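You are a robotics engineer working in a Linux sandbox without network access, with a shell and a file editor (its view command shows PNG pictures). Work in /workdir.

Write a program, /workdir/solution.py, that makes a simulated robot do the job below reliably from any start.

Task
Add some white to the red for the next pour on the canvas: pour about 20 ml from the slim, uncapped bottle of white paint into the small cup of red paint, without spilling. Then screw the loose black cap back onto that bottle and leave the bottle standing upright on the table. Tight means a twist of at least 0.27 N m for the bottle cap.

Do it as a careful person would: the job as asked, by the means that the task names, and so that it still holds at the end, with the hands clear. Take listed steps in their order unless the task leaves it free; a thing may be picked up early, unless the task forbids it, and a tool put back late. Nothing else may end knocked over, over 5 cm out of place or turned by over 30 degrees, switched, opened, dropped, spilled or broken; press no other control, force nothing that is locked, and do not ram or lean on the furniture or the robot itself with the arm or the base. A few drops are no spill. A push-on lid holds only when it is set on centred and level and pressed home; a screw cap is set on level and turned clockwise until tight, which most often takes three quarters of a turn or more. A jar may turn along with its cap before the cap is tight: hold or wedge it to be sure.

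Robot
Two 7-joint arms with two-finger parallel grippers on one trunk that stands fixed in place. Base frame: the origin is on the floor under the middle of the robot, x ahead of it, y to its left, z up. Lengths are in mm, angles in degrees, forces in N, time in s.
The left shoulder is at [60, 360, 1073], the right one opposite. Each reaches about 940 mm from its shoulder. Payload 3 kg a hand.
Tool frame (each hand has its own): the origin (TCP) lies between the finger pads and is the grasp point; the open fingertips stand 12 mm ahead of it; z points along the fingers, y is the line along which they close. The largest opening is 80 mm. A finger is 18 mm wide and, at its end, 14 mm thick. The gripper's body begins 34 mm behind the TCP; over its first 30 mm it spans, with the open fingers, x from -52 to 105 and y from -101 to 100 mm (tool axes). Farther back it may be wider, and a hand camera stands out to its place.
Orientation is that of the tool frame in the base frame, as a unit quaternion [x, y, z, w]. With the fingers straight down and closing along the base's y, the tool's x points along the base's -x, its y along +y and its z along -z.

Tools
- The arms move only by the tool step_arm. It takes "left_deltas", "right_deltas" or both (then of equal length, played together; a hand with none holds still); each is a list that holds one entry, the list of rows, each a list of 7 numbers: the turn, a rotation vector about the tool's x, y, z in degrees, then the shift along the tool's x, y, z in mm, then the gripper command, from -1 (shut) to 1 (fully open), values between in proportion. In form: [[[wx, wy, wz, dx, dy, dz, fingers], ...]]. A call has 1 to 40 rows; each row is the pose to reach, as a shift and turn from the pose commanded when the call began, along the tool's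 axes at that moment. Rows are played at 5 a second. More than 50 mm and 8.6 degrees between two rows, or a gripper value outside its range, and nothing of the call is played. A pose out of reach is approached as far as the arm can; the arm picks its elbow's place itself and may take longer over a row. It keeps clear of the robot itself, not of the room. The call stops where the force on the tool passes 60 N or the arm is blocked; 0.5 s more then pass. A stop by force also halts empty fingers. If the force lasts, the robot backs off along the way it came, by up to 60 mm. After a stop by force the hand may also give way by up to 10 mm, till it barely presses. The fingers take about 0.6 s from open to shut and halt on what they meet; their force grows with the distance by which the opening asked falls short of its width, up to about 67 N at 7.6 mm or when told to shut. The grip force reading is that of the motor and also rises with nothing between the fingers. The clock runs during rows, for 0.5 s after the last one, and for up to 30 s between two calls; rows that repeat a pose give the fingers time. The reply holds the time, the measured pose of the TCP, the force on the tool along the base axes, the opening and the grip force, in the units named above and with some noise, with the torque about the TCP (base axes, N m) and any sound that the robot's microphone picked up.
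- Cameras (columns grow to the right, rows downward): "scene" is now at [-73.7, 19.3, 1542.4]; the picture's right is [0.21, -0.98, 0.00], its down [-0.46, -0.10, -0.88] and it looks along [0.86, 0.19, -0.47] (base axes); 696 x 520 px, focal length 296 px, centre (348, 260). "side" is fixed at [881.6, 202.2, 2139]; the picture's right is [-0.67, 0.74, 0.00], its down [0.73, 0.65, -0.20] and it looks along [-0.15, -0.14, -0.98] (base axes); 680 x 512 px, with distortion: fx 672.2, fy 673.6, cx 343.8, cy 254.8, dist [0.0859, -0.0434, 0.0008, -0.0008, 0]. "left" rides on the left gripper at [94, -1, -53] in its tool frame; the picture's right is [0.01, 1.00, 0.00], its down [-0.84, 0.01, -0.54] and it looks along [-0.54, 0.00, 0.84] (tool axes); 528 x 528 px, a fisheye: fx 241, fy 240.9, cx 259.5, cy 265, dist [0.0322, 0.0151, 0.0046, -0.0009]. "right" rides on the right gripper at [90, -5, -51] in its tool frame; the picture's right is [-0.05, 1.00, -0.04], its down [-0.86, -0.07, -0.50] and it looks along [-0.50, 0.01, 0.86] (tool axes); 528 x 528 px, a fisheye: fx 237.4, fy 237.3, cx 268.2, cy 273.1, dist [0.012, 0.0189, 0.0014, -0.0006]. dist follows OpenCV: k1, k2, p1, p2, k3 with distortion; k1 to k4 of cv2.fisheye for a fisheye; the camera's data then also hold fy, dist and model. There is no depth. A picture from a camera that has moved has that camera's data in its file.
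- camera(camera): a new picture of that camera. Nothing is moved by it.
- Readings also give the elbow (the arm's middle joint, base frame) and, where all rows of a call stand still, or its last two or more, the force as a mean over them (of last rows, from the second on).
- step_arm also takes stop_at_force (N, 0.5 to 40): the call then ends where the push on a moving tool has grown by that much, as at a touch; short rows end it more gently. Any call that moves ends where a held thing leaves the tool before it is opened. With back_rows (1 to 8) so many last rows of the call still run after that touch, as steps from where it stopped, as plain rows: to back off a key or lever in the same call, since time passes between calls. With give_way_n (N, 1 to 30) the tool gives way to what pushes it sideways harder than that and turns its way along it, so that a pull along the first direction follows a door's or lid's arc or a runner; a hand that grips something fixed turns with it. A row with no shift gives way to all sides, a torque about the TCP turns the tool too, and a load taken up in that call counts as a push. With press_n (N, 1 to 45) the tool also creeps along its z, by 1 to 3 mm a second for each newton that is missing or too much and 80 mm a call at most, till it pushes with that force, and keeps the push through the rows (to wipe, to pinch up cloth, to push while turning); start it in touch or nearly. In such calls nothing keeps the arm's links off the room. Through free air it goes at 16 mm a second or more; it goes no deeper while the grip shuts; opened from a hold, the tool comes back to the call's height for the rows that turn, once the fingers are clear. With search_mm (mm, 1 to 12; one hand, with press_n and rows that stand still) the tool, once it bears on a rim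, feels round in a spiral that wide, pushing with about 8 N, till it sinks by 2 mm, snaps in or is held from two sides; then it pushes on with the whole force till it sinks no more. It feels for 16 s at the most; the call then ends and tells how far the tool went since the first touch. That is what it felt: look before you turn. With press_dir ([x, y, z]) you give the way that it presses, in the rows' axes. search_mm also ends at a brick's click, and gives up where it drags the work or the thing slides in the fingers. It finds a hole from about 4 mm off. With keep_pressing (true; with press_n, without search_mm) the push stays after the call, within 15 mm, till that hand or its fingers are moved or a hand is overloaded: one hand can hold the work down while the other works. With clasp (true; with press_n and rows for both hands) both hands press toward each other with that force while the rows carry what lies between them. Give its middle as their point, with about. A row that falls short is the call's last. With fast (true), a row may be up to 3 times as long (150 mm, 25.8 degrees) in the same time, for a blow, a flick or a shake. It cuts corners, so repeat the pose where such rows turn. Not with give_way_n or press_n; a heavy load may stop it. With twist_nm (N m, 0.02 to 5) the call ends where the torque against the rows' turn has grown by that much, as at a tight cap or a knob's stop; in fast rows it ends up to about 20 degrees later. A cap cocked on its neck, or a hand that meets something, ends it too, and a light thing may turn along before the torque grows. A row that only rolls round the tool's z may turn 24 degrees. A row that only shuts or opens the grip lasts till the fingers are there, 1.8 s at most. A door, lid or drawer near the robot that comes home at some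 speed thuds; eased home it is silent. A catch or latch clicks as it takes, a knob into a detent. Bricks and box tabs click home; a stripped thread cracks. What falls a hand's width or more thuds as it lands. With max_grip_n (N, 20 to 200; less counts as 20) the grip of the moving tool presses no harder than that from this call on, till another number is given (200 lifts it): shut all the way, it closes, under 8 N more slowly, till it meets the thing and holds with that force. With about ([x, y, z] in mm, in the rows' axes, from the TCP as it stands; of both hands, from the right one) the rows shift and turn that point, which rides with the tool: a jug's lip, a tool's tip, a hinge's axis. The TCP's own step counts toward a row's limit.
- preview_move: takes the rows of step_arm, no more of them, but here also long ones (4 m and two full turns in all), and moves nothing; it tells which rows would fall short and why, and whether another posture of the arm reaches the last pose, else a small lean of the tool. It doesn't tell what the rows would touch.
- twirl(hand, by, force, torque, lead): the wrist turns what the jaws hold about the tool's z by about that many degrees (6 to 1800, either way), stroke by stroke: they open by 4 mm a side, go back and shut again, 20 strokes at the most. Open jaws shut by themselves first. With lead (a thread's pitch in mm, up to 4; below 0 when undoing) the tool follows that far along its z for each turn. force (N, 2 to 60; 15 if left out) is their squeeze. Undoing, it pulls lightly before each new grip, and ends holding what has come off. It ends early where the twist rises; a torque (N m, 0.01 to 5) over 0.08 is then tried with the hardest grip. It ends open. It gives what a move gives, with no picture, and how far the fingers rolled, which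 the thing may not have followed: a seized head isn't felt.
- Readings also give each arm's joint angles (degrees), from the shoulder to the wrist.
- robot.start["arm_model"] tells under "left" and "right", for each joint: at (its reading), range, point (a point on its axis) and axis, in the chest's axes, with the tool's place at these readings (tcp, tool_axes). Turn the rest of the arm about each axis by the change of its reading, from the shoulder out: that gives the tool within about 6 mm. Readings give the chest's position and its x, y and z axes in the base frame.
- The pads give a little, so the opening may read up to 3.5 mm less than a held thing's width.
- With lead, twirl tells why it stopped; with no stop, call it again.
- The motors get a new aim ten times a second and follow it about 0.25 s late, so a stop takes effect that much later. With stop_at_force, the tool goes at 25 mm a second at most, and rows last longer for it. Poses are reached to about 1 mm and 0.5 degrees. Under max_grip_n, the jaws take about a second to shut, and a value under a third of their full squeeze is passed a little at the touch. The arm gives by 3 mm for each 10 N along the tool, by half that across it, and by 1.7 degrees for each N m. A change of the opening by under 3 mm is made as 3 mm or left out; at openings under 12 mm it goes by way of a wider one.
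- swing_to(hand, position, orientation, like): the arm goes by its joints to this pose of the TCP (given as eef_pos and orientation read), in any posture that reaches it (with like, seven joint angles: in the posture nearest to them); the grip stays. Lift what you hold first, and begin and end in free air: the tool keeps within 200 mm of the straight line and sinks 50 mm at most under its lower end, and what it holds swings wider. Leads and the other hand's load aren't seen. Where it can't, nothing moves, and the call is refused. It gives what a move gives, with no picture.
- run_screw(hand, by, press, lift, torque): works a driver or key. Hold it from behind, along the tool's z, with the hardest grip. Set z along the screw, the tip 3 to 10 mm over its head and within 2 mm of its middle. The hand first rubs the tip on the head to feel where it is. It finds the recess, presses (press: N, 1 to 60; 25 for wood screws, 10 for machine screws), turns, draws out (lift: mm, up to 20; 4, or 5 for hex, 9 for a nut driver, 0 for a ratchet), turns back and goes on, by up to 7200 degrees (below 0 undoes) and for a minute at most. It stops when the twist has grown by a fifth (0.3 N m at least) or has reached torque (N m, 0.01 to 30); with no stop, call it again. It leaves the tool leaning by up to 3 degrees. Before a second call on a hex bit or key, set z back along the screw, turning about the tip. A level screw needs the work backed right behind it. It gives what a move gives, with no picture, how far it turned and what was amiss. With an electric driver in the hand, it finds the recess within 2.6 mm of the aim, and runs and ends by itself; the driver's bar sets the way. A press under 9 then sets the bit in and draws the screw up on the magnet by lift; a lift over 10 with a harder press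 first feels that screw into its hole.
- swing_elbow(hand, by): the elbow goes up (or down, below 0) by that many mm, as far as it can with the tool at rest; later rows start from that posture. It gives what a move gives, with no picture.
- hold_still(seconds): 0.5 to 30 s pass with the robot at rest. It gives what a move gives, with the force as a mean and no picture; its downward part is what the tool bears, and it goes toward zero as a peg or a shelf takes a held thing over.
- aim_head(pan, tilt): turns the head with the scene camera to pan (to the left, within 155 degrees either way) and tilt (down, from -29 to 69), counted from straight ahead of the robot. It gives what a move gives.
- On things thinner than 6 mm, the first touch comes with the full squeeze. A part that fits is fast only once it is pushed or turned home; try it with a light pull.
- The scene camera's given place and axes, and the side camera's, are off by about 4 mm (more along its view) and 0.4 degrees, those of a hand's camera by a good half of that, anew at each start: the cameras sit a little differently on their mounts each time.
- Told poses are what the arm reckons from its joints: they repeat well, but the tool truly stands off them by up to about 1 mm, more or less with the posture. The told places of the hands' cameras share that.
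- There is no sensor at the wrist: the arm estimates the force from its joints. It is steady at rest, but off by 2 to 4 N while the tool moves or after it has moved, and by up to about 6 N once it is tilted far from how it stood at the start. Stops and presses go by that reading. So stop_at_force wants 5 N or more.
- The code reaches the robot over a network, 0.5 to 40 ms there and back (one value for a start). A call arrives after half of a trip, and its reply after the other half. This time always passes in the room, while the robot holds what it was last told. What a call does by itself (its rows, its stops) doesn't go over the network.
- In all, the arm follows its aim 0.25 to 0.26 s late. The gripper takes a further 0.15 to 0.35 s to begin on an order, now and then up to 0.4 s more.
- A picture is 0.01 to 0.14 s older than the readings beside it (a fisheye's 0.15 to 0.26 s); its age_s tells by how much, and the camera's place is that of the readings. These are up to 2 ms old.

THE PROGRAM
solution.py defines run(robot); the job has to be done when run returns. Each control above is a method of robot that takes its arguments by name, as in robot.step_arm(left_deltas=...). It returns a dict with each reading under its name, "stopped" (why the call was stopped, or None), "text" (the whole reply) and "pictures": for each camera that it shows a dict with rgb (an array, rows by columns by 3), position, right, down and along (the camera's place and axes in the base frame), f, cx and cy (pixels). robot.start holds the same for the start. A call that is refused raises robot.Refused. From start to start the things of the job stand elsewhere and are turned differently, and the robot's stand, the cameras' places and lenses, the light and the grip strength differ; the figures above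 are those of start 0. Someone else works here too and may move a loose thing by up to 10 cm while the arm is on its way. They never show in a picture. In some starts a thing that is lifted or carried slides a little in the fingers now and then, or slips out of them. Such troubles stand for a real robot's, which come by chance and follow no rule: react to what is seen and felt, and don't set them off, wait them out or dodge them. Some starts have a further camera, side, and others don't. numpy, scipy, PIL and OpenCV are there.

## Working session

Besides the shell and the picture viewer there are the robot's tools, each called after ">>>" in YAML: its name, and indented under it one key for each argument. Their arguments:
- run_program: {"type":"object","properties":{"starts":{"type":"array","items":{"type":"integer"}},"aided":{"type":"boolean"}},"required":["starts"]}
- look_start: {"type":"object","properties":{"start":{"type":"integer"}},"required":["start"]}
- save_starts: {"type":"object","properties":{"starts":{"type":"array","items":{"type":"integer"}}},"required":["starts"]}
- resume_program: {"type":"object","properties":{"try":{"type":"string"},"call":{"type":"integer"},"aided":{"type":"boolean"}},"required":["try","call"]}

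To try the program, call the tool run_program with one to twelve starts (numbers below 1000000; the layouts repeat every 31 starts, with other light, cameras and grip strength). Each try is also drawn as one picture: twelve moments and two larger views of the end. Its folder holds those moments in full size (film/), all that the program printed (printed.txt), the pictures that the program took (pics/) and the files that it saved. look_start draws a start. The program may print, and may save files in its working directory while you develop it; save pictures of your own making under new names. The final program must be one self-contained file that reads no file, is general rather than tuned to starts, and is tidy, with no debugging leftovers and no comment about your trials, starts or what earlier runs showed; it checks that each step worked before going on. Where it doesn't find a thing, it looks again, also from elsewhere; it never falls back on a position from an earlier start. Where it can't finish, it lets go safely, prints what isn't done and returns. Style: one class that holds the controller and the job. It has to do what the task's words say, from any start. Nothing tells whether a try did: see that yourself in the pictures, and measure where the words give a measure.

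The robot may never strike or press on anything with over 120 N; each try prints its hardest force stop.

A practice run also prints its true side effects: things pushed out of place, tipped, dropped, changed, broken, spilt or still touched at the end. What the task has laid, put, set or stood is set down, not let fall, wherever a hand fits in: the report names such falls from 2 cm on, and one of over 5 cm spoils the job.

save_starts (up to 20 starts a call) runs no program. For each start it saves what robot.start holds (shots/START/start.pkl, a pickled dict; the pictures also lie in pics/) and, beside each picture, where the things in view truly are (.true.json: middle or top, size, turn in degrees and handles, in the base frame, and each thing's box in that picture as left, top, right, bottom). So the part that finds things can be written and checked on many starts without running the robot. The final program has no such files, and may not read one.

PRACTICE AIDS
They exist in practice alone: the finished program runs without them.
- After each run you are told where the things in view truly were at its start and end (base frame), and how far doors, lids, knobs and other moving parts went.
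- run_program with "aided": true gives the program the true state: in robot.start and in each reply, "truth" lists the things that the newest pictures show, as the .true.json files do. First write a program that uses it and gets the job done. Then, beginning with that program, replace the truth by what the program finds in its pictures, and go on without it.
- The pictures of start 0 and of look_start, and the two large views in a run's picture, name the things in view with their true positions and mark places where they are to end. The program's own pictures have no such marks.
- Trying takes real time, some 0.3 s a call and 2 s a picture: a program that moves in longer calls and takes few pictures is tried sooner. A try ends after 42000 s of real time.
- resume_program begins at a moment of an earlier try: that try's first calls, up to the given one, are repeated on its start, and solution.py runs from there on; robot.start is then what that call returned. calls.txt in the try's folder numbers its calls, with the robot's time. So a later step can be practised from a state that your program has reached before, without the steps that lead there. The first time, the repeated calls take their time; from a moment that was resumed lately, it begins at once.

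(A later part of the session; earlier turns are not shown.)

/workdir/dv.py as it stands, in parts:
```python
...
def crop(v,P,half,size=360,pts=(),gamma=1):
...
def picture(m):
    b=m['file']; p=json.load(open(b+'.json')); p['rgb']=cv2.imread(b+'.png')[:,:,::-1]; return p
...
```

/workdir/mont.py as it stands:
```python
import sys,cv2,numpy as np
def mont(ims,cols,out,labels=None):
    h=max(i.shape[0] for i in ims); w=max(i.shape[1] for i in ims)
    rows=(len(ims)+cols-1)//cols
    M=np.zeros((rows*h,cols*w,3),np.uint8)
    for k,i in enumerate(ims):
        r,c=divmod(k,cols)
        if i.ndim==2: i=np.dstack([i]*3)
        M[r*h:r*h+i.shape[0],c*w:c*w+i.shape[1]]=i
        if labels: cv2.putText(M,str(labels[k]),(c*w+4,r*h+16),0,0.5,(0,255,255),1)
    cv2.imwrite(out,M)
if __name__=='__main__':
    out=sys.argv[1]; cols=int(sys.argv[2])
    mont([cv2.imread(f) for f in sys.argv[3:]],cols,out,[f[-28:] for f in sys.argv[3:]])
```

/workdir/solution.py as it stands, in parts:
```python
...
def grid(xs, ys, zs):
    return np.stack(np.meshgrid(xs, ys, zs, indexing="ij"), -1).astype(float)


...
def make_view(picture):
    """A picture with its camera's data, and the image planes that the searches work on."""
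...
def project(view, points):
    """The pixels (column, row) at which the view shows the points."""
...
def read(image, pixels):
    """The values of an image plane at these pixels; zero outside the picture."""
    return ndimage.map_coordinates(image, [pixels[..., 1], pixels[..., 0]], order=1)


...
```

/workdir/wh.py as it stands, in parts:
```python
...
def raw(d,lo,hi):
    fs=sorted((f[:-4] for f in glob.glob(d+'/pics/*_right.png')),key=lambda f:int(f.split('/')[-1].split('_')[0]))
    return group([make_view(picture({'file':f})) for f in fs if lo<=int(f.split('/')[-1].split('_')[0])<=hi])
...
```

View /workdir/runs/054_start1061/film.png

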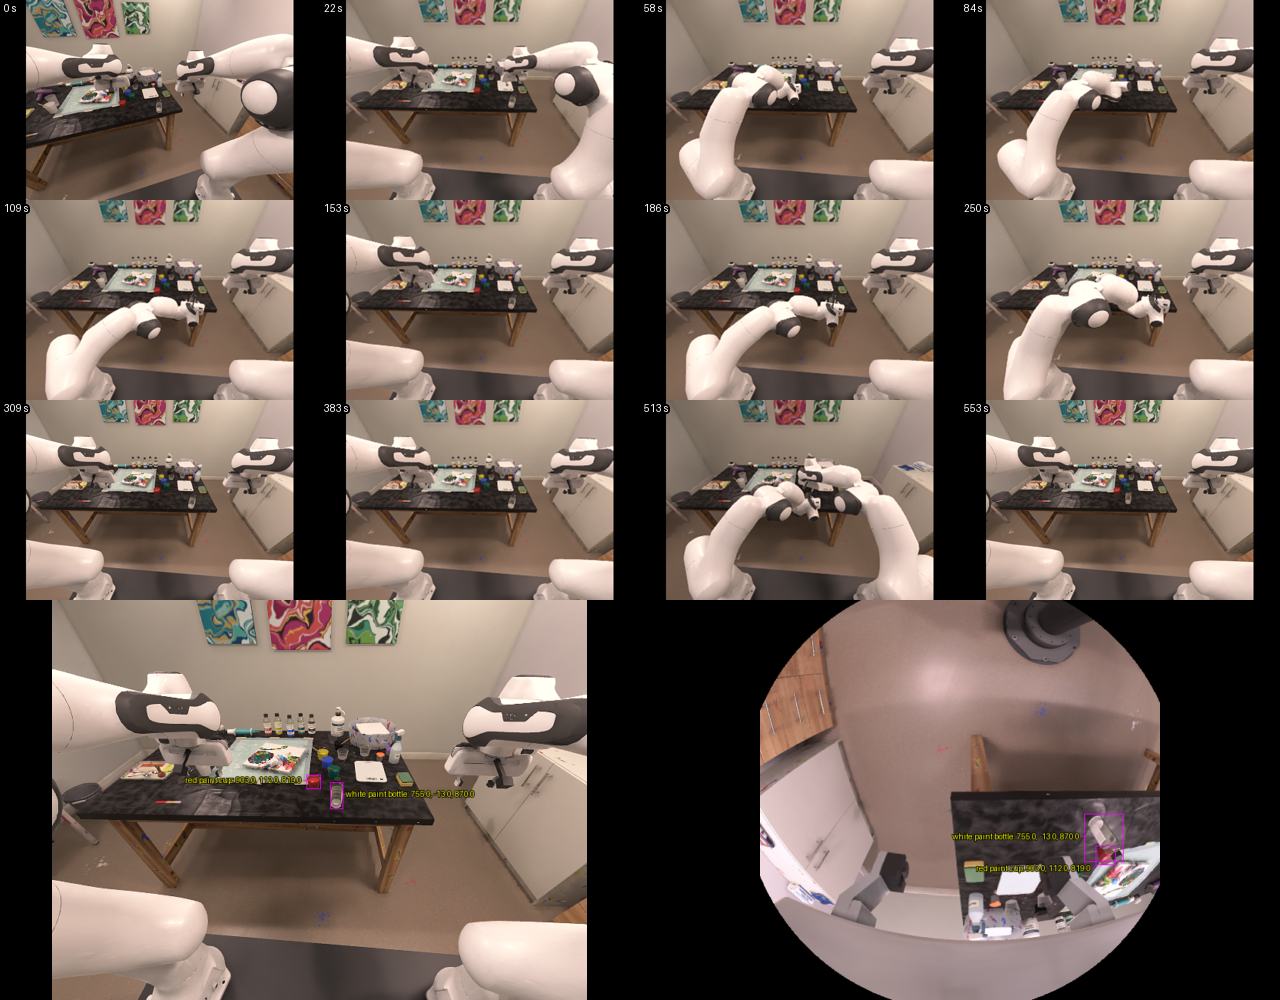

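```bash
cd /workdir && ls runs/054_start1061/pics | grep png | tr '\n' ' ' | head -c 2500; echo; grep -n camera runs/054_start1061/calls.txt | awk '{print NR": "$1}' | sed 's/:[0-9]*$//' | tr '\n' ' '
```

```text
000_left.png 000_right.png 000_scene.png 000_side.png 003_left.png 008_right.png 011_right.png 016_scene.png 020_right.png 021_right.png 022_right.png 028_left.png 032_left.png 035_left.png 038_left.png 043_left.png 044_left.png 047_left.png 048_left.png 052_left.png 053_left.png 056_left.png 060_left.png 065_left.png 069_left.png 072_left.png 076_left.png 079_left.png 082_left.png 086_left.png 089_left.png 098_left.png 109_left.png 114_left.png 122_left.png 123_left.png 126_left.png 127_left.png 130_left.png 131_left.png 135_left.png 138_left.png 151_left.png 159_left.png 164_right.png 167_right.png 172_scene.png 175_right.png 176_right.png 177_right.png 183_left.png 186_left.png 189_left.png 193_left.png 197_left.png 200_left.png 212_left.png 220_left.png 225_right.png 228_right.png 232_scene.png 235_right.png 236_right.png 237_right.png 243_left.png 246_left.png 249_left.png 252_left.png 258_left.png 261_left.png 272_left.png 280_left.png 284_right.png 287_right.png 291_scene.png 294_right.png 295_right.png 296_right.png 301_left.png 305_left.png 308_left.png 311_left.png 317_left.png 320_left.png 331_left.png 339_left.png 343_right.png 346_right.png 351_scene.png 354_right.png 355_right.png 356_right.png 361_left.png 364_left.png 368_left.png 371_left.png 378_left.png 381_left.png 387_left.png 390_right.png 391_right.png 392_right.png 396_right.png 397_right.png 410_left.png 414_left.png 420_left.png 441_left.png 448_left.png 452_left.png 
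1: 3 2: 7 3: 10 4: 14 5: 17 6: 18 7: 19 8: 24 9: 27 10: 30 11: 33 12: 37 13: 38 14: 41 15: 42 16: 45 17: 46 18: 49 19: 52 20: 56 21: 59 22: 62 23: 65 24: 68 25: 71 26: 74 27: 77 28: 84 29: 93 30: 97 31: 104 32: 105 33: 108 34: 109 35: 112 36: 113 37: 116 38: 119 39: 130 40: 137 41: 141 42: 144 43: 148 44: 151 45: 152 46: 153 47: 158 48: 161 49: 164 50: 167 51: 171 52: 174 53: 184 54: 191 55: 195 56: 198 57: 202 58: 205 59: 206 60: 207 61: 212 62: 215 63: 218 64: 221 65: 226 66: 229 67: 239 68: 246 69: 250 70: 253 71: 257 72: 260 73: 261 74: 262 75: 267 76: 270 77: 273 78: 276 79: 282 80: 285 81: 295 82: 302 83: 306 84: 309 85: 313 86: 316 87: 317 88: 318 89: 323 90: 326 91: 329 92: 332 93: 339 94: 342 95: 347 96: 350 97: 351 98: 352 99: 356 100: 357 101: 369 102: 373 103: 379 104: 398 105: 404 106: 408 
```

```bash
cd /workdir && python - <<'EOF'
from PIL import Image, ImageDraw
n=[135,197,258,317,378,138,200,261,320,381]
W=Image.new('RGB',(5*300,2*400))
for i,k in enumerate(n):
    im=Image.open(f'runs/054_start1061/pics/{k:03d}_left.png').crop((110,60,410,460))
    ImageDraw.Draw(im).text((3,3),str(k),fill='yellow')
    W.paste(im,(300*(i%5),400*(i//5)))
W.save('slide_1061.png')
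EOF
```

```text
(no output)
```

View /workdir/slide_1061.png

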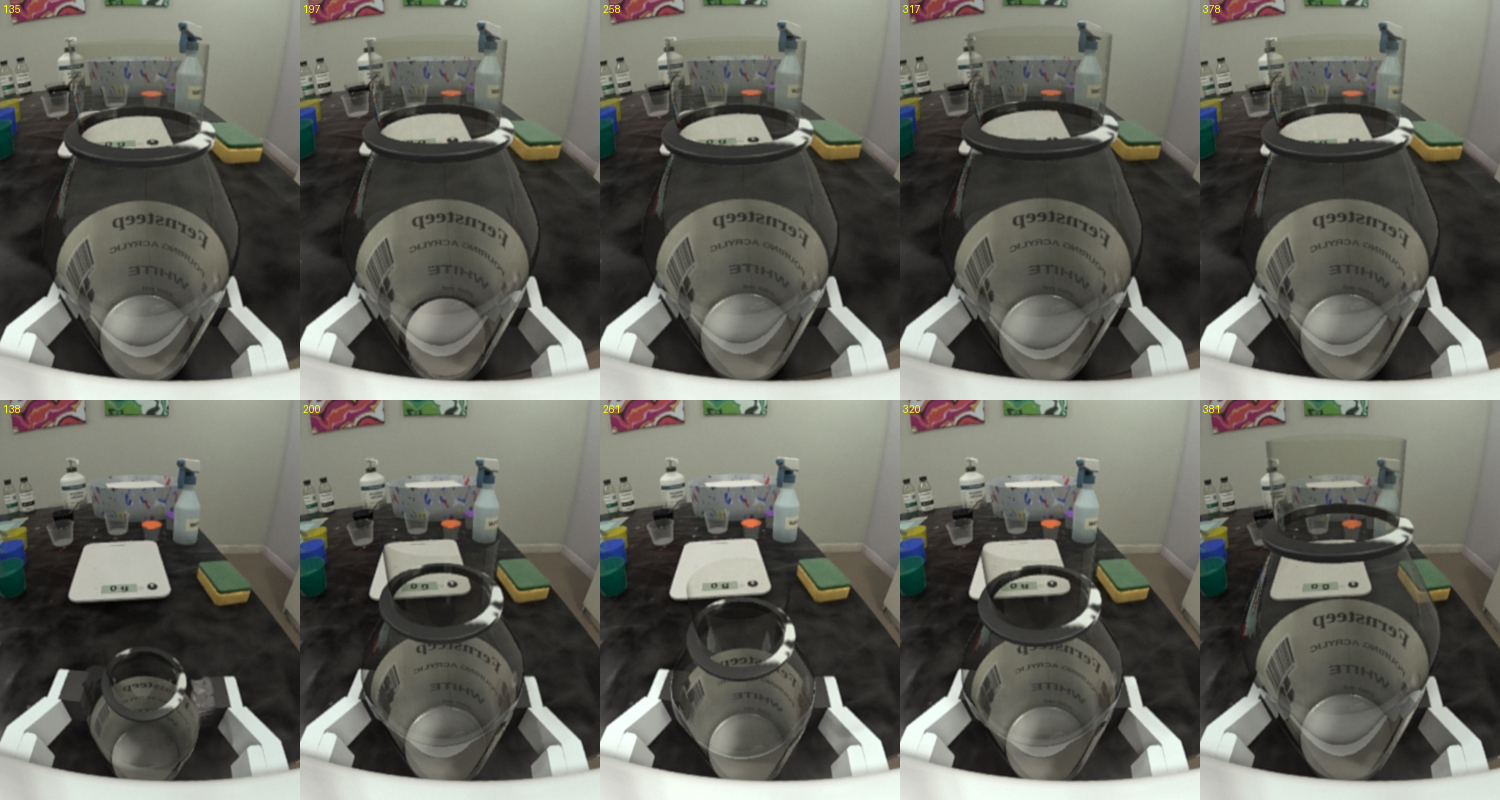

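>>> run_program:
  starts: [1062,1063,1064,1065,1066,1079,1080,1081,1082,1083,1084,1085]

```text
start 1062: the program ran to its end; ended at 246 s after 185 calls; force stops 0; side effects: none; picture: runs/055_start1062/film.png
truly, at the start (base frame, mm): white paint bottle middle [818.0, -37.0, 885.0], turned 143.0 degrees; red paint cup middle [742.0, 174.0, 835.0], turned 57.0 degrees
truly, at the end (base frame, mm): white paint bottle middle [741.0, 0.0, 885.0], turned 145.0 degrees; red paint cup middle [742.0, 174.0, 835.0], turned 57.0 degrees
truly, parts that move: scale tare button slides from 0 (shut) to 2 (open) mm: -0 at the start, -0 to -0 on the way, -0 at the end; spray bottle trigger turns from 0 (shut) to 20 (open) degrees: -0 at the start, -0 to -0 on the way, -0 at the end
Done: about 18 ml poured, the cap is tight and the bottle stands.

start 1063: the program ran to its end; ended at 262 s after 186 calls; force stops 0; side effects: none; picture: runs/055_start1063/film.png
truly, at the start (base frame, mm): white paint bottle middle [826.0, -55.0, 880.0], turned 169.0 degrees; red paint cup middle [770.0, 282.0, 830.0], turned 130.0 degrees; bottle cap middle [752.0, -156.0, 811.0], turned -141.0 degrees
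truly, at the end (base frame, mm): white paint bottle middle [712.0, 16.0, 880.0], turned 176.0 degrees; red paint cup middle [770.0, 282.0, 830.0], turned 130.0 degrees
truly, parts that move: scale tare button slides from 0 (shut) to 2 (open) mm: -0 at the start, -0 to -0 on the way, -0 at the end; spray bottle trigger turns from 0 (shut) to 20 (open) degrees: -0 at the start, -0 to -0 on the way, -0 at the end
Done: about 22 ml poured, the cap is tight and the bottle stands.

start 1064: the program ran to its end; ended at 265 s after 191 calls; force stops 0; side effects: none; picture: runs/055_start1064/film.png
truly, at the start (base frame, mm): white paint bottle middle [669.0, -193.0, 868.0], turned -106.0 degrees; red paint cup middle [818.0, 385.0, 818.0], turned -105.0 degrees; green-tipped stir stick middle [905.0, 148.0, 840.0], turned 107.0 degrees; bottle cap middle [769.0, -160.0, 800.0], turned -33.0 degrees; green paint cup middle [912.0, 125.0, 818.0], turned -95.0 degrees
truly, at the end (base frame, mm): white paint bottle middle [723.0, 15.0, 868.0], turned -95.0 degrees; red paint cup middle [818.0, 385.0, 818.0], turned -105.0 degrees
truly, parts that move: scale tare button slides from 0 (shut) to 2 (open) mm: -0 at the start, -0 to -0 on the way, -0 at the end; spray bottle trigger turns from 0 (shut) to 20 (open) degrees: -0 at the start, -0 to -0 on the way, -0 at the end
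Done: about 20 ml poured, the cap is tight and the bottle stands.

start 1065: the program ran to its end; ended at 334 s after 250 calls; force stops 0; side effects: none; picture: runs/055_start1065/film.png
truly, at the start (base frame, mm): white paint bottle middle [710.0, 51.0, 871.0], turned 130.0 degrees; red paint cup middle [793.0, 80.0, 821.0], turned 126.0 degrees; bottle cap middle [765.0, -193.0, 803.0], turned -153.0 degrees; scale tare button middle [883.0, -123.0, 814.0], slid to -0.0 (shut 0.0, open 2.0)
truly, at the end (base frame, mm): white paint bottle middle [740.0, -13.0, 871.0], turned 155.0 degrees; red paint cup middle [793.0, 80.0, 821.0], turned 126.0 degrees
truly, parts that move: scale tare button slides from 0 (shut) to 2 (open) mm: -0 at the start, -0 to -0 on the way, -0 at the end; spray bottle trigger turns from 0 (shut) to 20 (open) degrees: -0 at the start, -0 to -0 on the way, -0 at the end; orange pot lid turns from 0 (shut) to 130 (open) degrees: -0 at the start, -0 to -0 on the way, -0 at the end
Done: about 21 ml poured, the cap is tight and the bottle stands.

start 1066: the program ran to its end; ended at 355 s after 261 calls; force stops 0; side effects: none; picture: runs/055_start1066/film.png
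truly, at the start (base frame, mm): white paint bottle middle [808.0, 111.0, 875.0], turned -19.0 degrees; red paint cup middle [765.0, 22.0, 824.0], turned -166.0 degrees
truly, at the end (base frame, mm): white paint bottle middle [786.0, -165.0, 875.0], turned -29.0 degrees; red paint cup middle [765.0, 22.0, 824.0], turned -166.0 degrees; bottle cap middle [786.0, -165.0, 947.0], turned 3.0 degrees
truly, parts that move: scale tare button slides from 0 (shut) to 2 (open) mm: -0 at the start, -0 to -0 on the way, -0 at the end; spray bottle trigger turns from 0 (shut) to 20 (open) degrees: -0 at the start, -0 to -0 on the way, -0 at the end; orange pot lid turns from 0 (shut) to 130 (open) degrees: -0 at the start, -0 to -0 on the way, -0 at the end
Done: about 18 ml poured, the cap is tight and the bottle stands.

start 1079: the program ran to its end; ended at 304 s after 230 calls; force stops 0; side effects: none; picture: runs/055_start1079/film.png
truly, at the start (base frame, mm): white paint bottle middle [875.0, 30.0, 883.0], turned 160.0 degrees; red paint cup middle [726.0, 195.0, 833.0], turned -147.0 degrees; bottle cap middle [833.0, -131.0, 815.0], turned -108.0 degrees
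truly, at the end (base frame, mm): white paint bottle middle [785.0, -91.0, 883.0], turned 141.0 degrees; red paint cup middle [726.0, 195.0, 833.0], turned -147.0 degrees
truly, parts that move: scale tare button slides from 0 (shut) to 2 (open) mm: -0 at the start, -0 to -0 on the way, -0 at the end; orange pot lid turns from 0 (shut) to 130 (open) degrees: -0 at the start, -0 to -0 on the way, -0 at the end; spray bottle trigger turns from 0 (shut) to 20 (open) degrees: -0 at the start, -0 to -0 on the way, -0 at the end
Done: about 22 ml poured, the cap is tight and the bottle stands.

start 1080: the program ran to its end; ended at 249 s after 184 calls; force stops 0; side effects: none; picture: runs/055_start1080/film.png
truly, at the start (base frame, mm): white paint bottle middle [781.0, -7.0, 883.0], turned 107.0 degrees; red paint cup middle [789.0, 237.0, 833.0], turned -116.0 degrees; bottle cap middle [817.0, -281.0, 815.0], turned -72.0 degrees
truly, at the end (base frame, mm): white paint bottle middle [785.0, -90.0, 883.0], turned 106.0 degrees; red paint cup middle [789.0, 237.0, 833.0], turned -116.0 degrees
truly, parts that move: scale tare button slides from 0 (shut) to 2 (open) mm: -0 at the start, -0 to -0 on the way, -0 at the end; spray bottle trigger turns from 0 (shut) to 20 (open) degrees: -0 at the start, -0 to -0 on the way, -0 at the end; orange pot lid turns from 0 (shut) to 130 (open) degrees: -0 at the start, -0 to -0 on the way, -0 at the end
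Done: about 21 ml poured, the cap is tight and the bottle stands.

start 1081: the program ran to its end; ended at 239 s after 181 calls; force stops 0; side effects: none; picture: runs/055_start1081/film.png
truly, at the start (base frame, mm): white paint bottle middle [778.0, -66.0, 872.0], turned 60.0 degrees; red paint cup middle [769.0, 34.0, 821.0], turned 58.0 degrees; bottle cap middle [786.0, -261.0, 803.0], turned -90.0 degrees
truly, at the end (base frame, mm): white paint bottle middle [740.0, -90.0, 872.0], turned 40.0 degrees; red paint cup middle [769.0, 34.0, 821.0], turned 58.0 degrees; bottle cap middle [740.0, -90.0, 944.0], turned -49.0 degrees
truly, parts that move: scale tare button slides from 0 (shut) to 2 (open) mm: -0 at the start, -0 to -0 on the way, -0 at the end; spray bottle trigger turns from 0 (shut) to 20 (open) degrees: -0 at the start, -0 to -0 on the way, -0 at the end; orange pot lid turns from 0 (shut) to 130 (open) degrees: -0 at the start, -0 to -0 on the way, -0 at the end
Done: about 22 ml poured, the cap is tight and the bottle stands.

start 1082: the program ran to its end; ended at 249 s after 195 calls; force stops 0; side effects: none; picture: runs/055_start1082/film.png
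truly, at the start (base frame, mm): white paint bottle middle [727.0, 5.0, 874.0], turned -138.0 degrees; red paint cup middle [742.0, 262.0, 824.0], turned -64.0 degrees; bottle cap middle [830.0, -172.0, 806.0], turned -119.0 degrees
truly, at the end (base frame, mm): white paint bottle middle [754.0, -16.0, 874.0], turned -134.0 degrees; red paint cup middle [742.0, 262.0, 824.0], turned -64.0 degrees
truly, parts that move: scale tare button slides from 0 (shut) to 2 (open) mm: -0 at the start, -0 to -0 on the way, -0 at the end; spray bottle trigger turns from 0 (shut) to 20 (open) degrees: -0 at the start, -0 to -0 on the way, -0 at the end
Done: about 19 ml poured, the cap is tight and the bottle stands.

start 1083: the program ran to its end; ended at 399 s after 303 calls; force stops 0; side effects: none; picture: runs/055_start1083/film.png
truly, at the start (base frame, mm): white paint bottle middle [757.0, 57.0, 873.0], turned -149.0 degrees; red paint cup middle [753.0, 226.0, 823.0], turned 149.0 degrees; bottle cap middle [839.0, -141.0, 804.0], turned -56.0 degrees
truly, at the end (base frame, mm): white paint bottle middle [787.0, -90.0, 873.0], turned -159.0 degrees; red paint cup middle [753.0, 226.0, 823.0], turned 149.0 degrees
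truly, parts that move: scale tare button slides from 0 (shut) to 2 (open) mm: -0 at the start, -0 to -0 on the way, -0 at the end; spray bottle trigger turns from 0 (shut) to 20 (open) degrees: -0 at the start, -0 to -0 on the way, -0 at the end
Setback in pouring the white paint: the bottle has slid in the fingers
Done: about 19 ml poured, the cap is tight and the bottle stands.

start 1084: the program ran to its end; ended at 252 s after 186 calls; force stops 0; side effects: none; picture: runs/055_start1084/film.png
truly, at the start (base frame, mm): white paint bottle middle [790.0, -106.0, 878.0], turned -137.0 degrees; red paint cup middle [785.0, 93.0, 828.0], turned -154.0 degrees; bottle cap middle [797.0, -187.0, 810.0], turned -78.0 degrees
truly, at the end (base frame, mm): white paint bottle middle [740.0, -15.0, 878.0], turned -111.0 degrees; red paint cup middle [785.0, 93.0, 828.0], turned -154.0 degrees
truly, parts that move: scale tare button slides from 0 (shut) to 2 (open) mm: -0 at the start, -0 to -0 on the way, -0 at the end; orange pot lid turns from 0 (shut) to 130 (open) degrees: -0 at the start, -0 to -0 on the way, -0 at the end; spray bottle trigger turns from 0 (shut) to 20 (open) degrees: -0 at the start, -0 to -0 on the way, -0 at the end
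Done: about 18 ml poured, the cap is tight and the bottle stands.

start 1085: the program ran to its end; ended at 261 s after 201 calls; force stops 0; side effects: none; picture: runs/055_start1085/film.png
truly, at the start (base frame, mm): white paint bottle middle [876.0, 222.0, 881.0], turned -102.0 degrees; red paint cup middle [675.0, 129.0, 831.0], turned 165.0 degrees; bottle cap middle [799.0, -122.0, 812.0], turned -59.0 degrees; scale tare button middle [944.0, -165.0, 823.0], slid to -0.0 (shut 0.0, open 2.0)
truly, at the end (base frame, mm): white paint bottle middle [739.0, -239.0, 881.0], turned -122.0 degrees; red paint cup middle [675.0, 129.0, 831.0], turned 165.0 degrees; bottle cap middle [739.0, -239.0, 953.0], turned -43.0 degrees
truly, parts that move: scale tare button slides from 0 (shut) to 2 (open) mm: -0 at the start, -0 to -0 on the way, -0 at the end; spray bottle trigger turns from 0 (shut) to 20 (open) degrees: -0 at the start, -0 to -0 on the way, -0 at the end; orange pot lid turns from 0 (shut) to 130 (open) degrees: -0 at the start, -0 to -0 on the way, -0 at the end
Done: about 19 ml poured, the cap is tight and the bottle stands.
```

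```bash
cd /workdir && cp solution.py solution_055.py && rm -rf src_055 && cp -r src src_055 && cat endview.py && python endview.py 055 '741 0 885;712 16 880;723 15 868;740 -13 871;786 -165 875;785 -91 883;785 -90 883;740 -90 872;754 -16 874;787 -90 873;740 -15 878;739 -239 881'; ls end_*
```

```text
from dv import *
import sys,re
# usage: endview.py RUN 'x y z cx cy cz;...'  (true end places of bottle and cup)
P=[list(map(float,p.split())) for p in sys.argv[2].split(';')]
rows=[]
for d,p in zip(rundirs(int(sys.argv[1])),P):
    fs=sorted((f[:-4] for f in glob.glob(d+'/pics/*_left.png')),key=lambda f:int(f.split('/')[-1].split('_')[0]))
    v=make_view(picture({'file':fs[-1]})); w=make_view(picture({'file':fs[-3]}))
    a=crop(w,np.array(p[:3])+[0,0,68],85,210,gamma=.6); b=crop(v,np.array(p[:3])+[0,0,8],115,210,gamma=.6)
    cv2.putText(a,d.split('start')[-1],(3,14),0,.5,(0,255,255),1)
    rows.append(np.hstack([a,b]))
while len(rows)%3: rows.append(rows[0]*0)
cv2.imwrite('/workdir/end_%s.png'%sys.argv[1],np.vstack([np.hstack(rows[i:i+3]) for i in range(0,len(rows),3)]))
end_055.png
end_40.png
```

View /workdir/end_055.png

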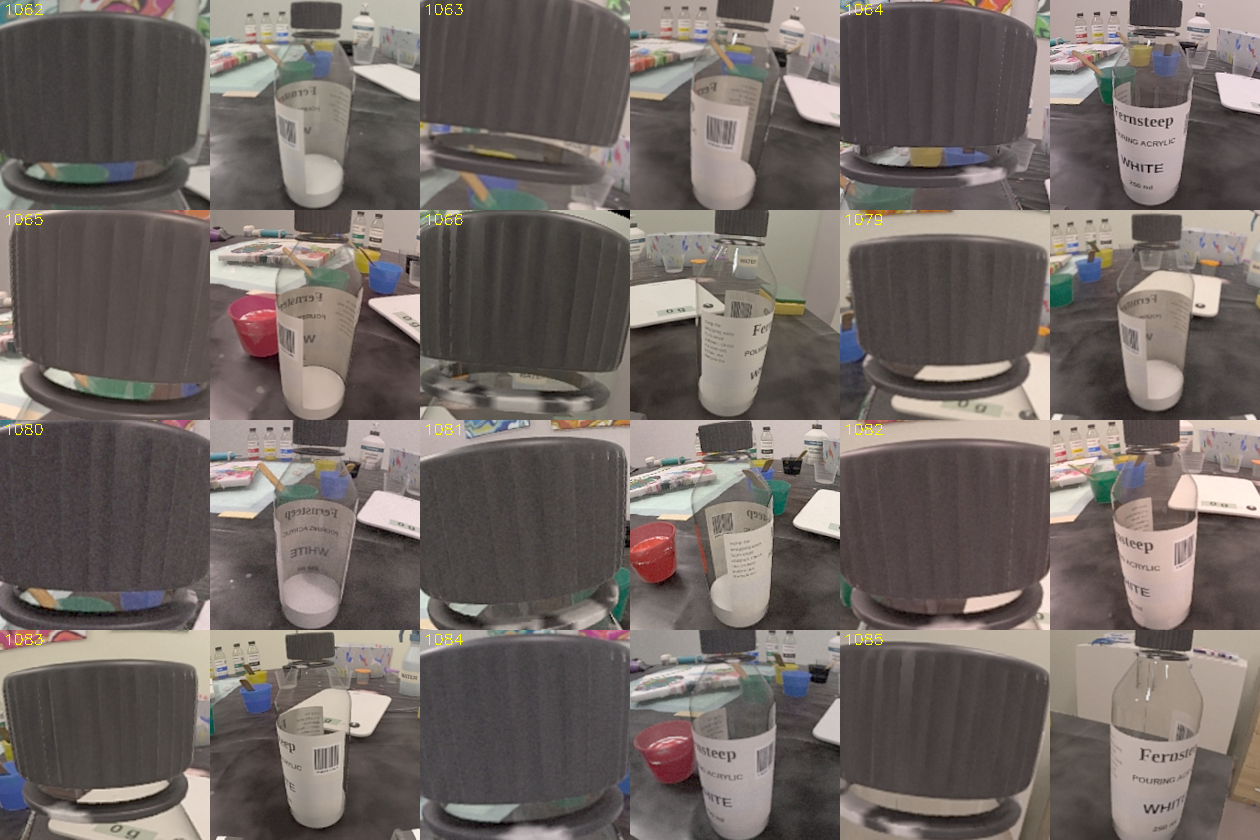

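```bash
cd /workdir && cat > arity.py <<'EOF'
import ast,inspect,builtins,symtable
import solution as S
src=open('solution.py').read(); tree=ast.parse(src); n=0
for c in ast.walk(tree):
    if not isinstance(c,ast.Call): continue
    f=c.func; pre=[]
    if isinstance(f,ast.Name) and inspect.isfunction(getattr(S,f.id,None)) and getattr(S,f.id).__module__=='solution': t=getattr(S,f.id)
    elif isinstance(f,ast.Attribute) and isinstance(f.value,ast.Name) and f.value.id=='self':
        t=getattr(S.PaintJob,f.attr,None)
        if t is None: print('no method',f.attr,c.lineno); continue
        pre=[] if isinstance(inspect.getattr_static(S.PaintJob,f.attr),staticmethod) else [0]
    else: continue
    if any(isinstance(a,ast.Starred) for a in c.args) or any(k.arg is None for k in c.keywords): continue
    n+=1
    try: inspect.signature(t).bind(*pre,*c.args,**{k.arg:0 for k in c.keywords})
    except TypeError as e: print('arity',c.lineno,e)
def walk(t):
    for s in t.get_symbols():
        if s.is_global() and s.is_referenced() and not hasattr(S,s.get_name()) and not hasattr(builtins,s.get_name()): print('undefined',s.get_name(),t.get_name())
    for k in t.get_children(): walk(k)
walk(symtable.symtable(src,'s','exec'))
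A=[a for a in ast.walk(tree) if isinstance(a,ast.Attribute) and isinstance(a.value,ast.Name) and a.value.id=='self']
st={a.attr for a in A if isinstance(a.ctx,ast.Store)}; ld={a.attr for a in A if isinstance(a.ctx,ast.Load)}
print('unset',ld-st-set(dir(S.PaintJob)),'unread',st-ld,'unused methods',{m for m in vars(S.PaintJob) if not m.startswith('__')}-ld-{'do'})
names={a.id for a in ast.walk(tree) if isinstance(a,ast.Name) and isinstance(a.ctx,ast.Load)}
print('unused globals',{g for g in vars(S) if not g.startswith('__')}-names-{'run'},'calls checked',n)
EOF
python arity.py; grep -nE "open\(|imwrite|\.save|truth|pickle|start ?[0-9]|trial|TODO|debug" solution.py; grep -c "^class " solution.py; grep -n "print(" solution.py
python - <<'EOF'
from dv import *
rows=[]
for s,p in ((1065,[800,20,795]),(1080,[790,-20,807])):
    d=f'/workdir/runs/055_start{s}/pics/'
    R=sorted(glob.glob(d+'*_right.png')); L=sorted(glob.glob(d+'*_left.png'))
    r=[]
    for f in (R[1],L[-1]):
        v=make_view(picture({'file':f[:-4]}))
        cells=grid(np.arange(p[0]+130,p[0]-130,-0.75),np.arange(p[1]+150,p[1]-150,-0.75),[p[2]])[:,:,0]
        px=project(v,cells).astype(np.float32)
        im=cv2.remap(cv2.imread(f),px[...,0],px[...,1],cv2.INTER_LINEAR)
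        im=(255*(im/255.)**.6).astype(np.uint8); cv2.putText(im,f'{s} '+f.split('/')[-1],(3,14),0,.5,(0,255,255),1); r.append(im)
    rows.append(np.hstack(r))
cv2.imwrite('/workdir/specks_055.png',np.vstack(rows))
EOF
```

```text
undefined side top
undefined x top
undefined y top
undefined z top
undefined radius top
unset set() unread set() unused methods set()
unused globals set() calls checked 509
1
1531:                print(f"Done: about {self.poured:.0f} ml poured, the cap is tight and the bottle stands.")
1534:                print(f"Setback in {steps[0][0]}: {setback}")
1538:            print(f"The hands couldn't be cleared: {setback}")
1539:        print("Not done: " + ", ".join(name for name, _ in steps) + f" (about {self.poured:.0f} ml poured).")
```

View /workdir/specks_055.png

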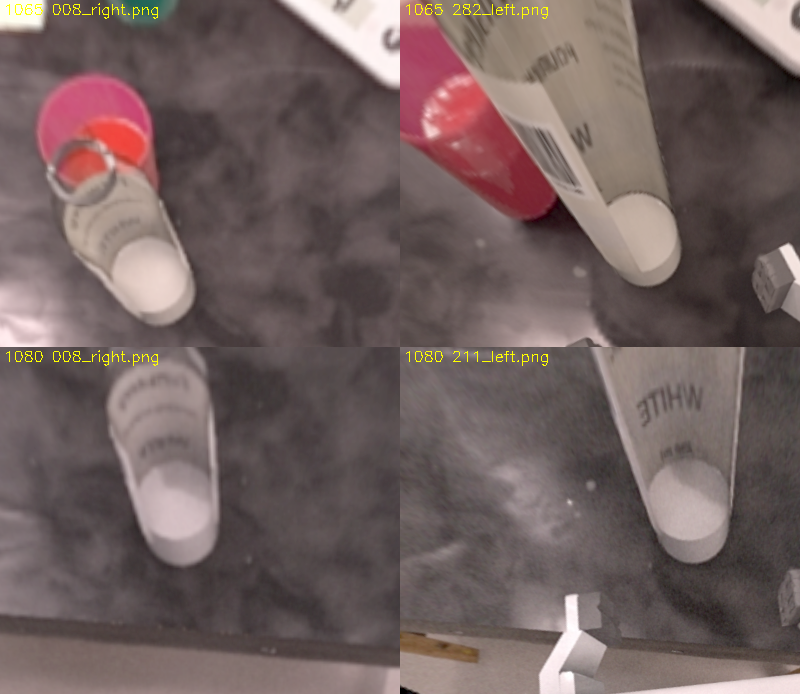

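```bash
cd /workdir && python - <<'EOF'
from dv import *
rows=[]
for s,p in ((1065,[748,110,795]),(1065,[726,35,795]),(1080,[812,-6,807])):
    d=f'/workdir/runs/055_start{s}/pics/'
    r=[];last=None
    for f in sorted(glob.glob(d+'*.png')):
        if 'scene' in f: continue
        v=make_view(picture({'file':f[:-4]}))
        if last is not None and np.linalg.norm(v.place-last)<25: continue
        if np.linalg.norm(v.place-p)>430: continue
        cells=grid(np.arange(p[0]+35,p[0]-35,-0.5),np.arange(p[1]+35,p[1]-35,-0.5),[p[2]])[:,:,0]
        px=project(v,cells).astype(np.float32)
        if not (20<px[70,70,0]<508 and 20<px[70,70,1]<430): continue
        last=v.place
        im=cv2.remap(cv2.imread(f),px[...,0],px[...,1],cv2.INTER_LINEAR)
        im=(255*(im/255.)**.6).astype(np.uint8); cv2.putText(im,f'{s} '+f.split('/')[-1][:5],(3,14),0,.45,(0,255,255),1); r.append(im)
    r=r[:20]
    while len(r)%10: r.append(r[0]*0)
    rows+=[np.hstack(r[i:i+10]) for i in range(0,len(r),10)]
cv2.imwrite('/workdir/specks2_055.png',np.vstack(rows))
EOF
```

```text
(no output)
```

View /workdir/specks2_055.png

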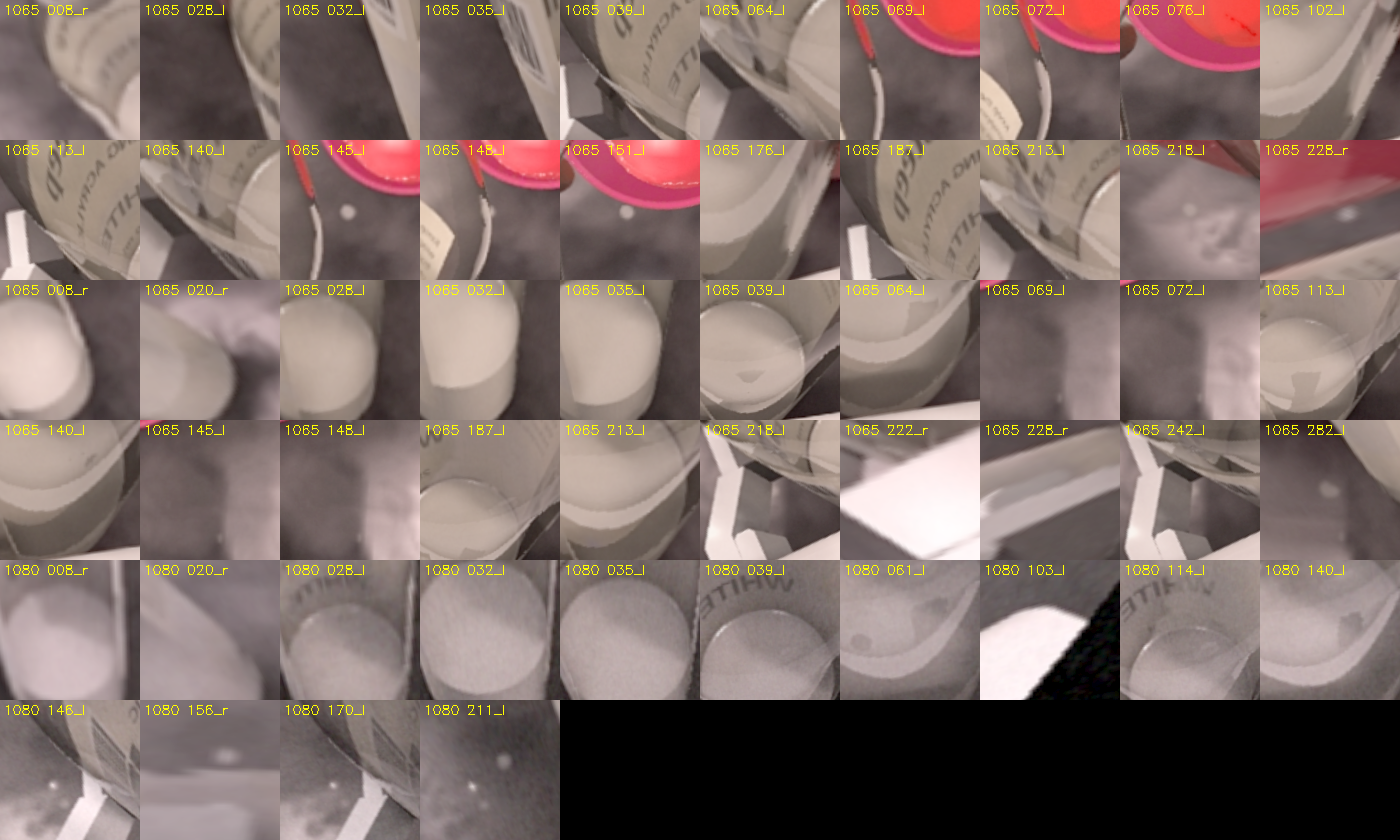

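>>> run_program:
  starts: [1067,1068,1069,1070,1071,1072,1073,1074,1075,1076,1077,1078]

```text
start 1067: the program ran to its end; ended at 259 s after 192 calls; force stops 0; side effects: none; picture: runs/056_start1067/film.png
truly, at the start (base frame, mm): white paint bottle middle [711.0, -131.0, 882.0], turned 157.0 degrees; red paint cup middle [744.0, 317.0, 832.0], turned 140.0 degrees; bottle cap middle [770.0, -233.0, 813.0], turned -151.0 degrees
truly, at the end (base frame, mm): white paint bottle middle [751.0, -32.0, 882.0], turned 170.0 degrees; red paint cup middle [744.0, 317.0, 832.0], turned 140.0 degrees
truly, parts that move: scale tare button slides from 0 (shut) to 2 (open) mm: -0 at the start, -0 to -0 on the way, -0 at the end; spray bottle trigger turns from 0 (shut) to 20 (open) degrees: -0 at the start, -0 to -0 on the way, -0 at the end; orange pot lid turns from 0 (shut) to 130 (open) degrees: -0 at the start, -0 to -0 on the way, -0 at the end
Done: about 21 ml poured, the cap is tight and the bottle stands.

start 1068: the program ran to its end; ended at 450 s after 334 calls; force stops 0; side effects: none; picture: runs/056_start1068/film.png
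truly, at the start (base frame, mm): white paint bottle middle [801.0, 96.0, 870.0], turned 90.0 degrees; red paint cup middle [749.0, 210.0, 820.0], turned -146.0 degrees
truly, at the end (base frame, mm): white paint bottle middle [706.0, 74.0, 870.0], turned 60.0 degrees; red paint cup middle [749.0, 210.0, 820.0], turned -146.0 degrees; bottle cap middle [706.0, 74.0, 942.0], turned 163.0 degrees
truly, parts that move: scale tare button slides from 0 (shut) to 2 (open) mm: -0 at the start, -0 to -0 on the way, -0 at the end; spray bottle trigger turns from 0 (shut) to 20 (open) degrees: -0 at the start, -0 to -0 on the way, -0 at the end; orange pot lid turns from 0 (shut) to 130 (open) degrees: -0 at the start, -0 to -0 on the way, -0 at the end
Done: about 21 ml poured, the cap is tight and the bottle stands.

start 1069: the program ran to its end; ended at 241 s after 184 calls; force stops 0; side effects: none; picture: runs/056_start1069/film.png
truly, at the start (base frame, mm): white paint bottle middle [818.0, -110.0, 876.0], turned 66.0 degrees; red paint cup middle [742.0, 118.0, 826.0], turned 2.0 degrees; bottle cap middle [752.0, -261.0, 808.0], turned -85.0 degrees
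truly, at the end (base frame, mm): white paint bottle middle [726.0, -15.0, 876.0], turned 81.0 degrees; red paint cup middle [742.0, 118.0, 826.0], turned 2.0 degrees
truly, parts that move: scale tare button slides from 0 (shut) to 2 (open) mm: -0 at the start, -0 to -0 on the way, -0 at the end; orange pot lid turns from 0 (shut) to 130 (open) degrees: -0 at the start, -0 to -0 on the way, -0 at the end; spray bottle trigger turns from 0 (shut) to 20 (open) degrees: -0 at the start, -0 to -0 on the way, -0 at the end
Done: about 20 ml poured, the cap is tight and the bottle stands.

start 1070: the program ran to its end; ended at 492 s after 356 calls; force stops 0; side effects: none; picture: runs/056_start1070/film.png
truly, at the start (base frame, mm): white paint bottle middle [755.0, -153.0, 868.0], turned -56.0 degrees; red paint cup middle [837.0, 156.0, 818.0], turned -58.0 degrees; bottle cap middle [768.0, -226.0, 799.0], turned -77.0 degrees
truly, at the end (base frame, mm): white paint bottle middle [741.0, -2.0, 868.0], turned -35.0 degrees; red paint cup middle [837.0, 156.0, 818.0], turned -58.0 degrees
truly, parts that move: scale tare button slides from 0 (shut) to 2 (open) mm: -0 at the start, -0 to -0 on the way, -0 at the end; spray bottle trigger turns from 0 (shut) to 20 (open) degrees: -0 at the start, -0 to -0 on the way, -0 at the end
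Setback in screwing the cap on: the cap doesn't sink onto the neck
Done: about 20 ml poured, the cap is tight and the bottle stands.

start 1071: the program ran to its end; ended at 245 s after 186 calls; force stops 0; side effects: none; picture: runs/056_start1071/film.png
truly, at the start (base frame, mm): white paint bottle middle [859.0, 78.0, 872.0], turned -67.0 degrees; red paint cup middle [726.0, 388.0, 822.0], turned 140.0 degrees; bottle cap middle [787.0, -158.0, 804.0], turned -126.0 degrees
truly, at the end (base frame, mm): white paint bottle middle [741.0, 15.0, 872.0], turned -69.0 degrees; red paint cup middle [726.0, 388.0, 822.0], turned 140.0 degrees
truly, parts that move: scale tare button slides from 0 (shut) to 2 (open) mm: -0 at the start, -0 to -0 on the way, -0 at the end; orange pot lid turns from 0 (shut) to 130 (open) degrees: -0 at the start, -0 to -0 on the way, -0 at the end; spray bottle trigger turns from 0 (shut) to 20 (open) degrees: -0 at the start, -0 to -0 on the way, -0 at the end
Done: about 19 ml poured, the cap is tight and the bottle stands.

start 1072: the program ran to its end; ended at 326 s after 251 calls; force stops 0; side effects: none; picture: runs/056_start1072/film.png
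truly, at the start (base frame, mm): white paint bottle middle [690.0, -167.0, 876.0], turned 19.0 degrees; red paint cup middle [819.0, 66.0, 826.0], turned 103.0 degrees; green-tipped stir stick middle [935.0, 82.0, 847.0], turned 70.0 degrees
truly, at the end (base frame, mm): white paint bottle middle [726.0, 2.0, 876.0], turned 25.0 degrees; red paint cup middle [819.0, 66.0, 826.0], turned 103.0 degrees
truly, parts that move: scale tare button slides from 0 (shut) to 2 (open) mm: -0 at the start, -0 to -0 on the way, -0 at the end; spray bottle trigger turns from 0 (shut) to 20 (open) degrees: -0 at the start, -0 to -0 on the way, -0 at the end
Done: about 23 ml poured, the cap is tight and the bottle stands.

start 1073: the program ran to its end; ended at 500 s after 371 calls; force stops 0; side effects: none; picture: runs/056_start1073/film.png
truly, at the start (base frame, mm): white paint bottle middle [727.0, -183.0, 880.0], turned -38.0 degrees; red paint cup middle [828.0, 115.0, 829.0], turned 10.0 degrees; bottle cap middle [731.0, -261.0, 811.0], turned -131.0 degrees
truly, at the end (base frame, mm): white paint bottle middle [708.0, 1.0, 880.0], turned -29.0 degrees; red paint cup middle [828.0, 115.0, 829.0], turned 10.0 degrees
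truly, parts that move: scale tare button slides from 0 (shut) to 2 (open) mm: -0 at the start, -0 to -0 on the way, -0 at the end; spray bottle trigger turns from 0 (shut) to 20 (open) degrees: -0 at the start, -0 to -0 on the way, -0 at the end; orange pot lid turns from 0 (shut) to 130 (open) degrees: -0 at the start, -0 to -0 on the way, -0 at the end
Done: about 28 ml poured, the cap is tight and the bottle stands.

start 1074: the program ran to its end; ended at 376 s after 278 calls; force stops 0; side effects: none; picture: runs/056_start1074/film.png
truly, at the start (base frame, mm): white paint bottle middle [848.0, 112.0, 879.0], turned 119.0 degrees; red paint cup middle [832.0, 350.0, 829.0], turned -48.0 degrees; bottle cap middle [856.0, -118.0, 810.0], turned -26.0 degrees
truly, at the end (base frame, mm): white paint bottle middle [785.0, -90.0, 879.0], turned 112.0 degrees; red paint cup middle [832.0, 350.0, 829.0], turned -48.0 degrees
truly, parts that move: scale tare button slides from 0 (shut) to 2 (open) mm: -0 at the start, -0 to -0 on the way, -0 at the end; orange pot lid turns from 0 (shut) to 130 (open) degrees: -0 at the start, -0 to -0 on the way, -0 at the end; spray bottle trigger turns from 0 (shut) to 20 (open) degrees: -0 at the start, -0 to -0 on the way, -0 at the end
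Setback in screwing the cap on: the bottle has slid in the fingers
Done: about 19 ml poured, the cap is tight and the bottle stands.

start 1075: the program ran to its end; ended at 242 s after 185 calls; force stops 0; side effects: none; picture: runs/056_start1075/film.png
truly, at the start (base frame, mm): white paint bottle middle [710.0, -7.0, 881.0], turned 64.0 degrees; red paint cup middle [846.0, 377.0, 831.0], turned -157.0 degrees; bottle cap middle [772.0, -77.0, 812.0], turned -49.0 degrees
truly, at the end (base frame, mm): white paint bottle middle [693.0, 75.0, 881.0], turned 73.0 degrees; red paint cup middle [846.0, 377.0, 831.0], turned -157.0 degrees; bottle cap middle [693.0, 75.0, 953.0], turned 83.0 degrees
truly, parts that move: scale tare button slides from 0 (shut) to 2 (open) mm: -0 at the start, -0 to -0 on the way, -0 at the end; spray bottle trigger turns from 0 (shut) to 20 (open) degrees: -0 at the start, -0 to -0 on the way, -0 at the end
Done: about 20 ml poured, the cap is tight and the bottle stands.

start 1076: the program ran to its end; ended at 275 s after 190 calls; force stops 0; side effects: none; picture: runs/056_start1076/film.png
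truly, at the start (base frame, mm): white paint bottle middle [799.0, 94.0, 874.0], turned -133.0 degrees; red paint cup middle [776.0, 346.0, 824.0], turned 155.0 degrees; bottle cap middle [780.0, -131.0, 805.0], turned -71.0 degrees
truly, at the end (base frame, mm): white paint bottle middle [725.0, 30.0, 874.0], turned -127.0 degrees; red paint cup middle [776.0, 346.0, 824.0], turned 155.0 degrees
truly, parts that move: scale tare button slides from 0 (shut) to 2 (open) mm: -0 at the start, -0 to -0 on the way, -0 at the end; spray bottle trigger turns from 0 (shut) to 20 (open) degrees: -0 at the start, -0 to -0 on the way, -0 at the end
Done: about 19 ml poured, the cap is tight and the bottle stands.

start 1077: the program ran to its end; ended at 681 s after 505 calls; force stops 0; side effects: none; picture: runs/056_start1077/film.png
truly, at the start (base frame, mm): white paint bottle middle [683.0, 20.0, 878.0], turned -11.0 degrees; red paint cup middle [829.0, 52.0, 828.0], turned -83.0 degrees
truly, at the end (base frame, mm): white paint bottle middle [741.0, 14.0, 878.0], turned -5.0 degrees; red paint cup middle [829.0, 52.0, 828.0], turned -83.0 degrees
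truly, parts that move: scale tare button slides from 0 (shut) to 2 (open) mm: -0 at the start, -0 to -0 on the way, -0 at the end; spray bottle trigger turns from 0 (shut) to 20 (open) degrees: -0 at the start, -0 to -0 on the way, -0 at the end
Setback in pouring the white paint: the bottle has slid in the fingers
Setback in pouring the white paint: the bottle has slid in the fingers
Setback in screwing the cap on: the bottle has slid in the fingers
Done: about 20 ml poured, the cap is tight and the bottle stands.

start 1078: the program ran to its end; ended at 320 s after 248 calls; force stops 0; side effects: none; picture: runs/056_start1078/film.png
truly, at the start (base frame, mm): white paint bottle middle [788.0, -104.0, 876.0], turned 143.0 degrees; red paint cup middle [849.0, 63.0, 826.0], turned -86.0 degrees; bottle cap middle [777.0, -196.0, 807.0], turned -105.0 degrees; green-tipped stir stick middle [990.0, 94.0, 847.0], turned 74.0 degrees
truly, at the end (base frame, mm): white paint bottle middle [756.0, -15.0, 876.0], turned 146.0 degrees; red paint cup middle [849.0, 63.0, 826.0], turned -86.0 degrees
truly, parts that move: scale tare button slides from 0 (shut) to 2 (open) mm: -0 at the start, -0 to -0 on the way, -0 at the end; orange pot lid turns from 0 (shut) to 130 (open) degrees: -0 at the start, -0 to -0 on the way, -0 at the end; spray bottle trigger turns from 0 (shut) to 20 (open) degrees: -0 at the start, -0 to -0 on the way, -0 at the end
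Done: about 22 ml poured, the cap is tight and the bottle stands.
```

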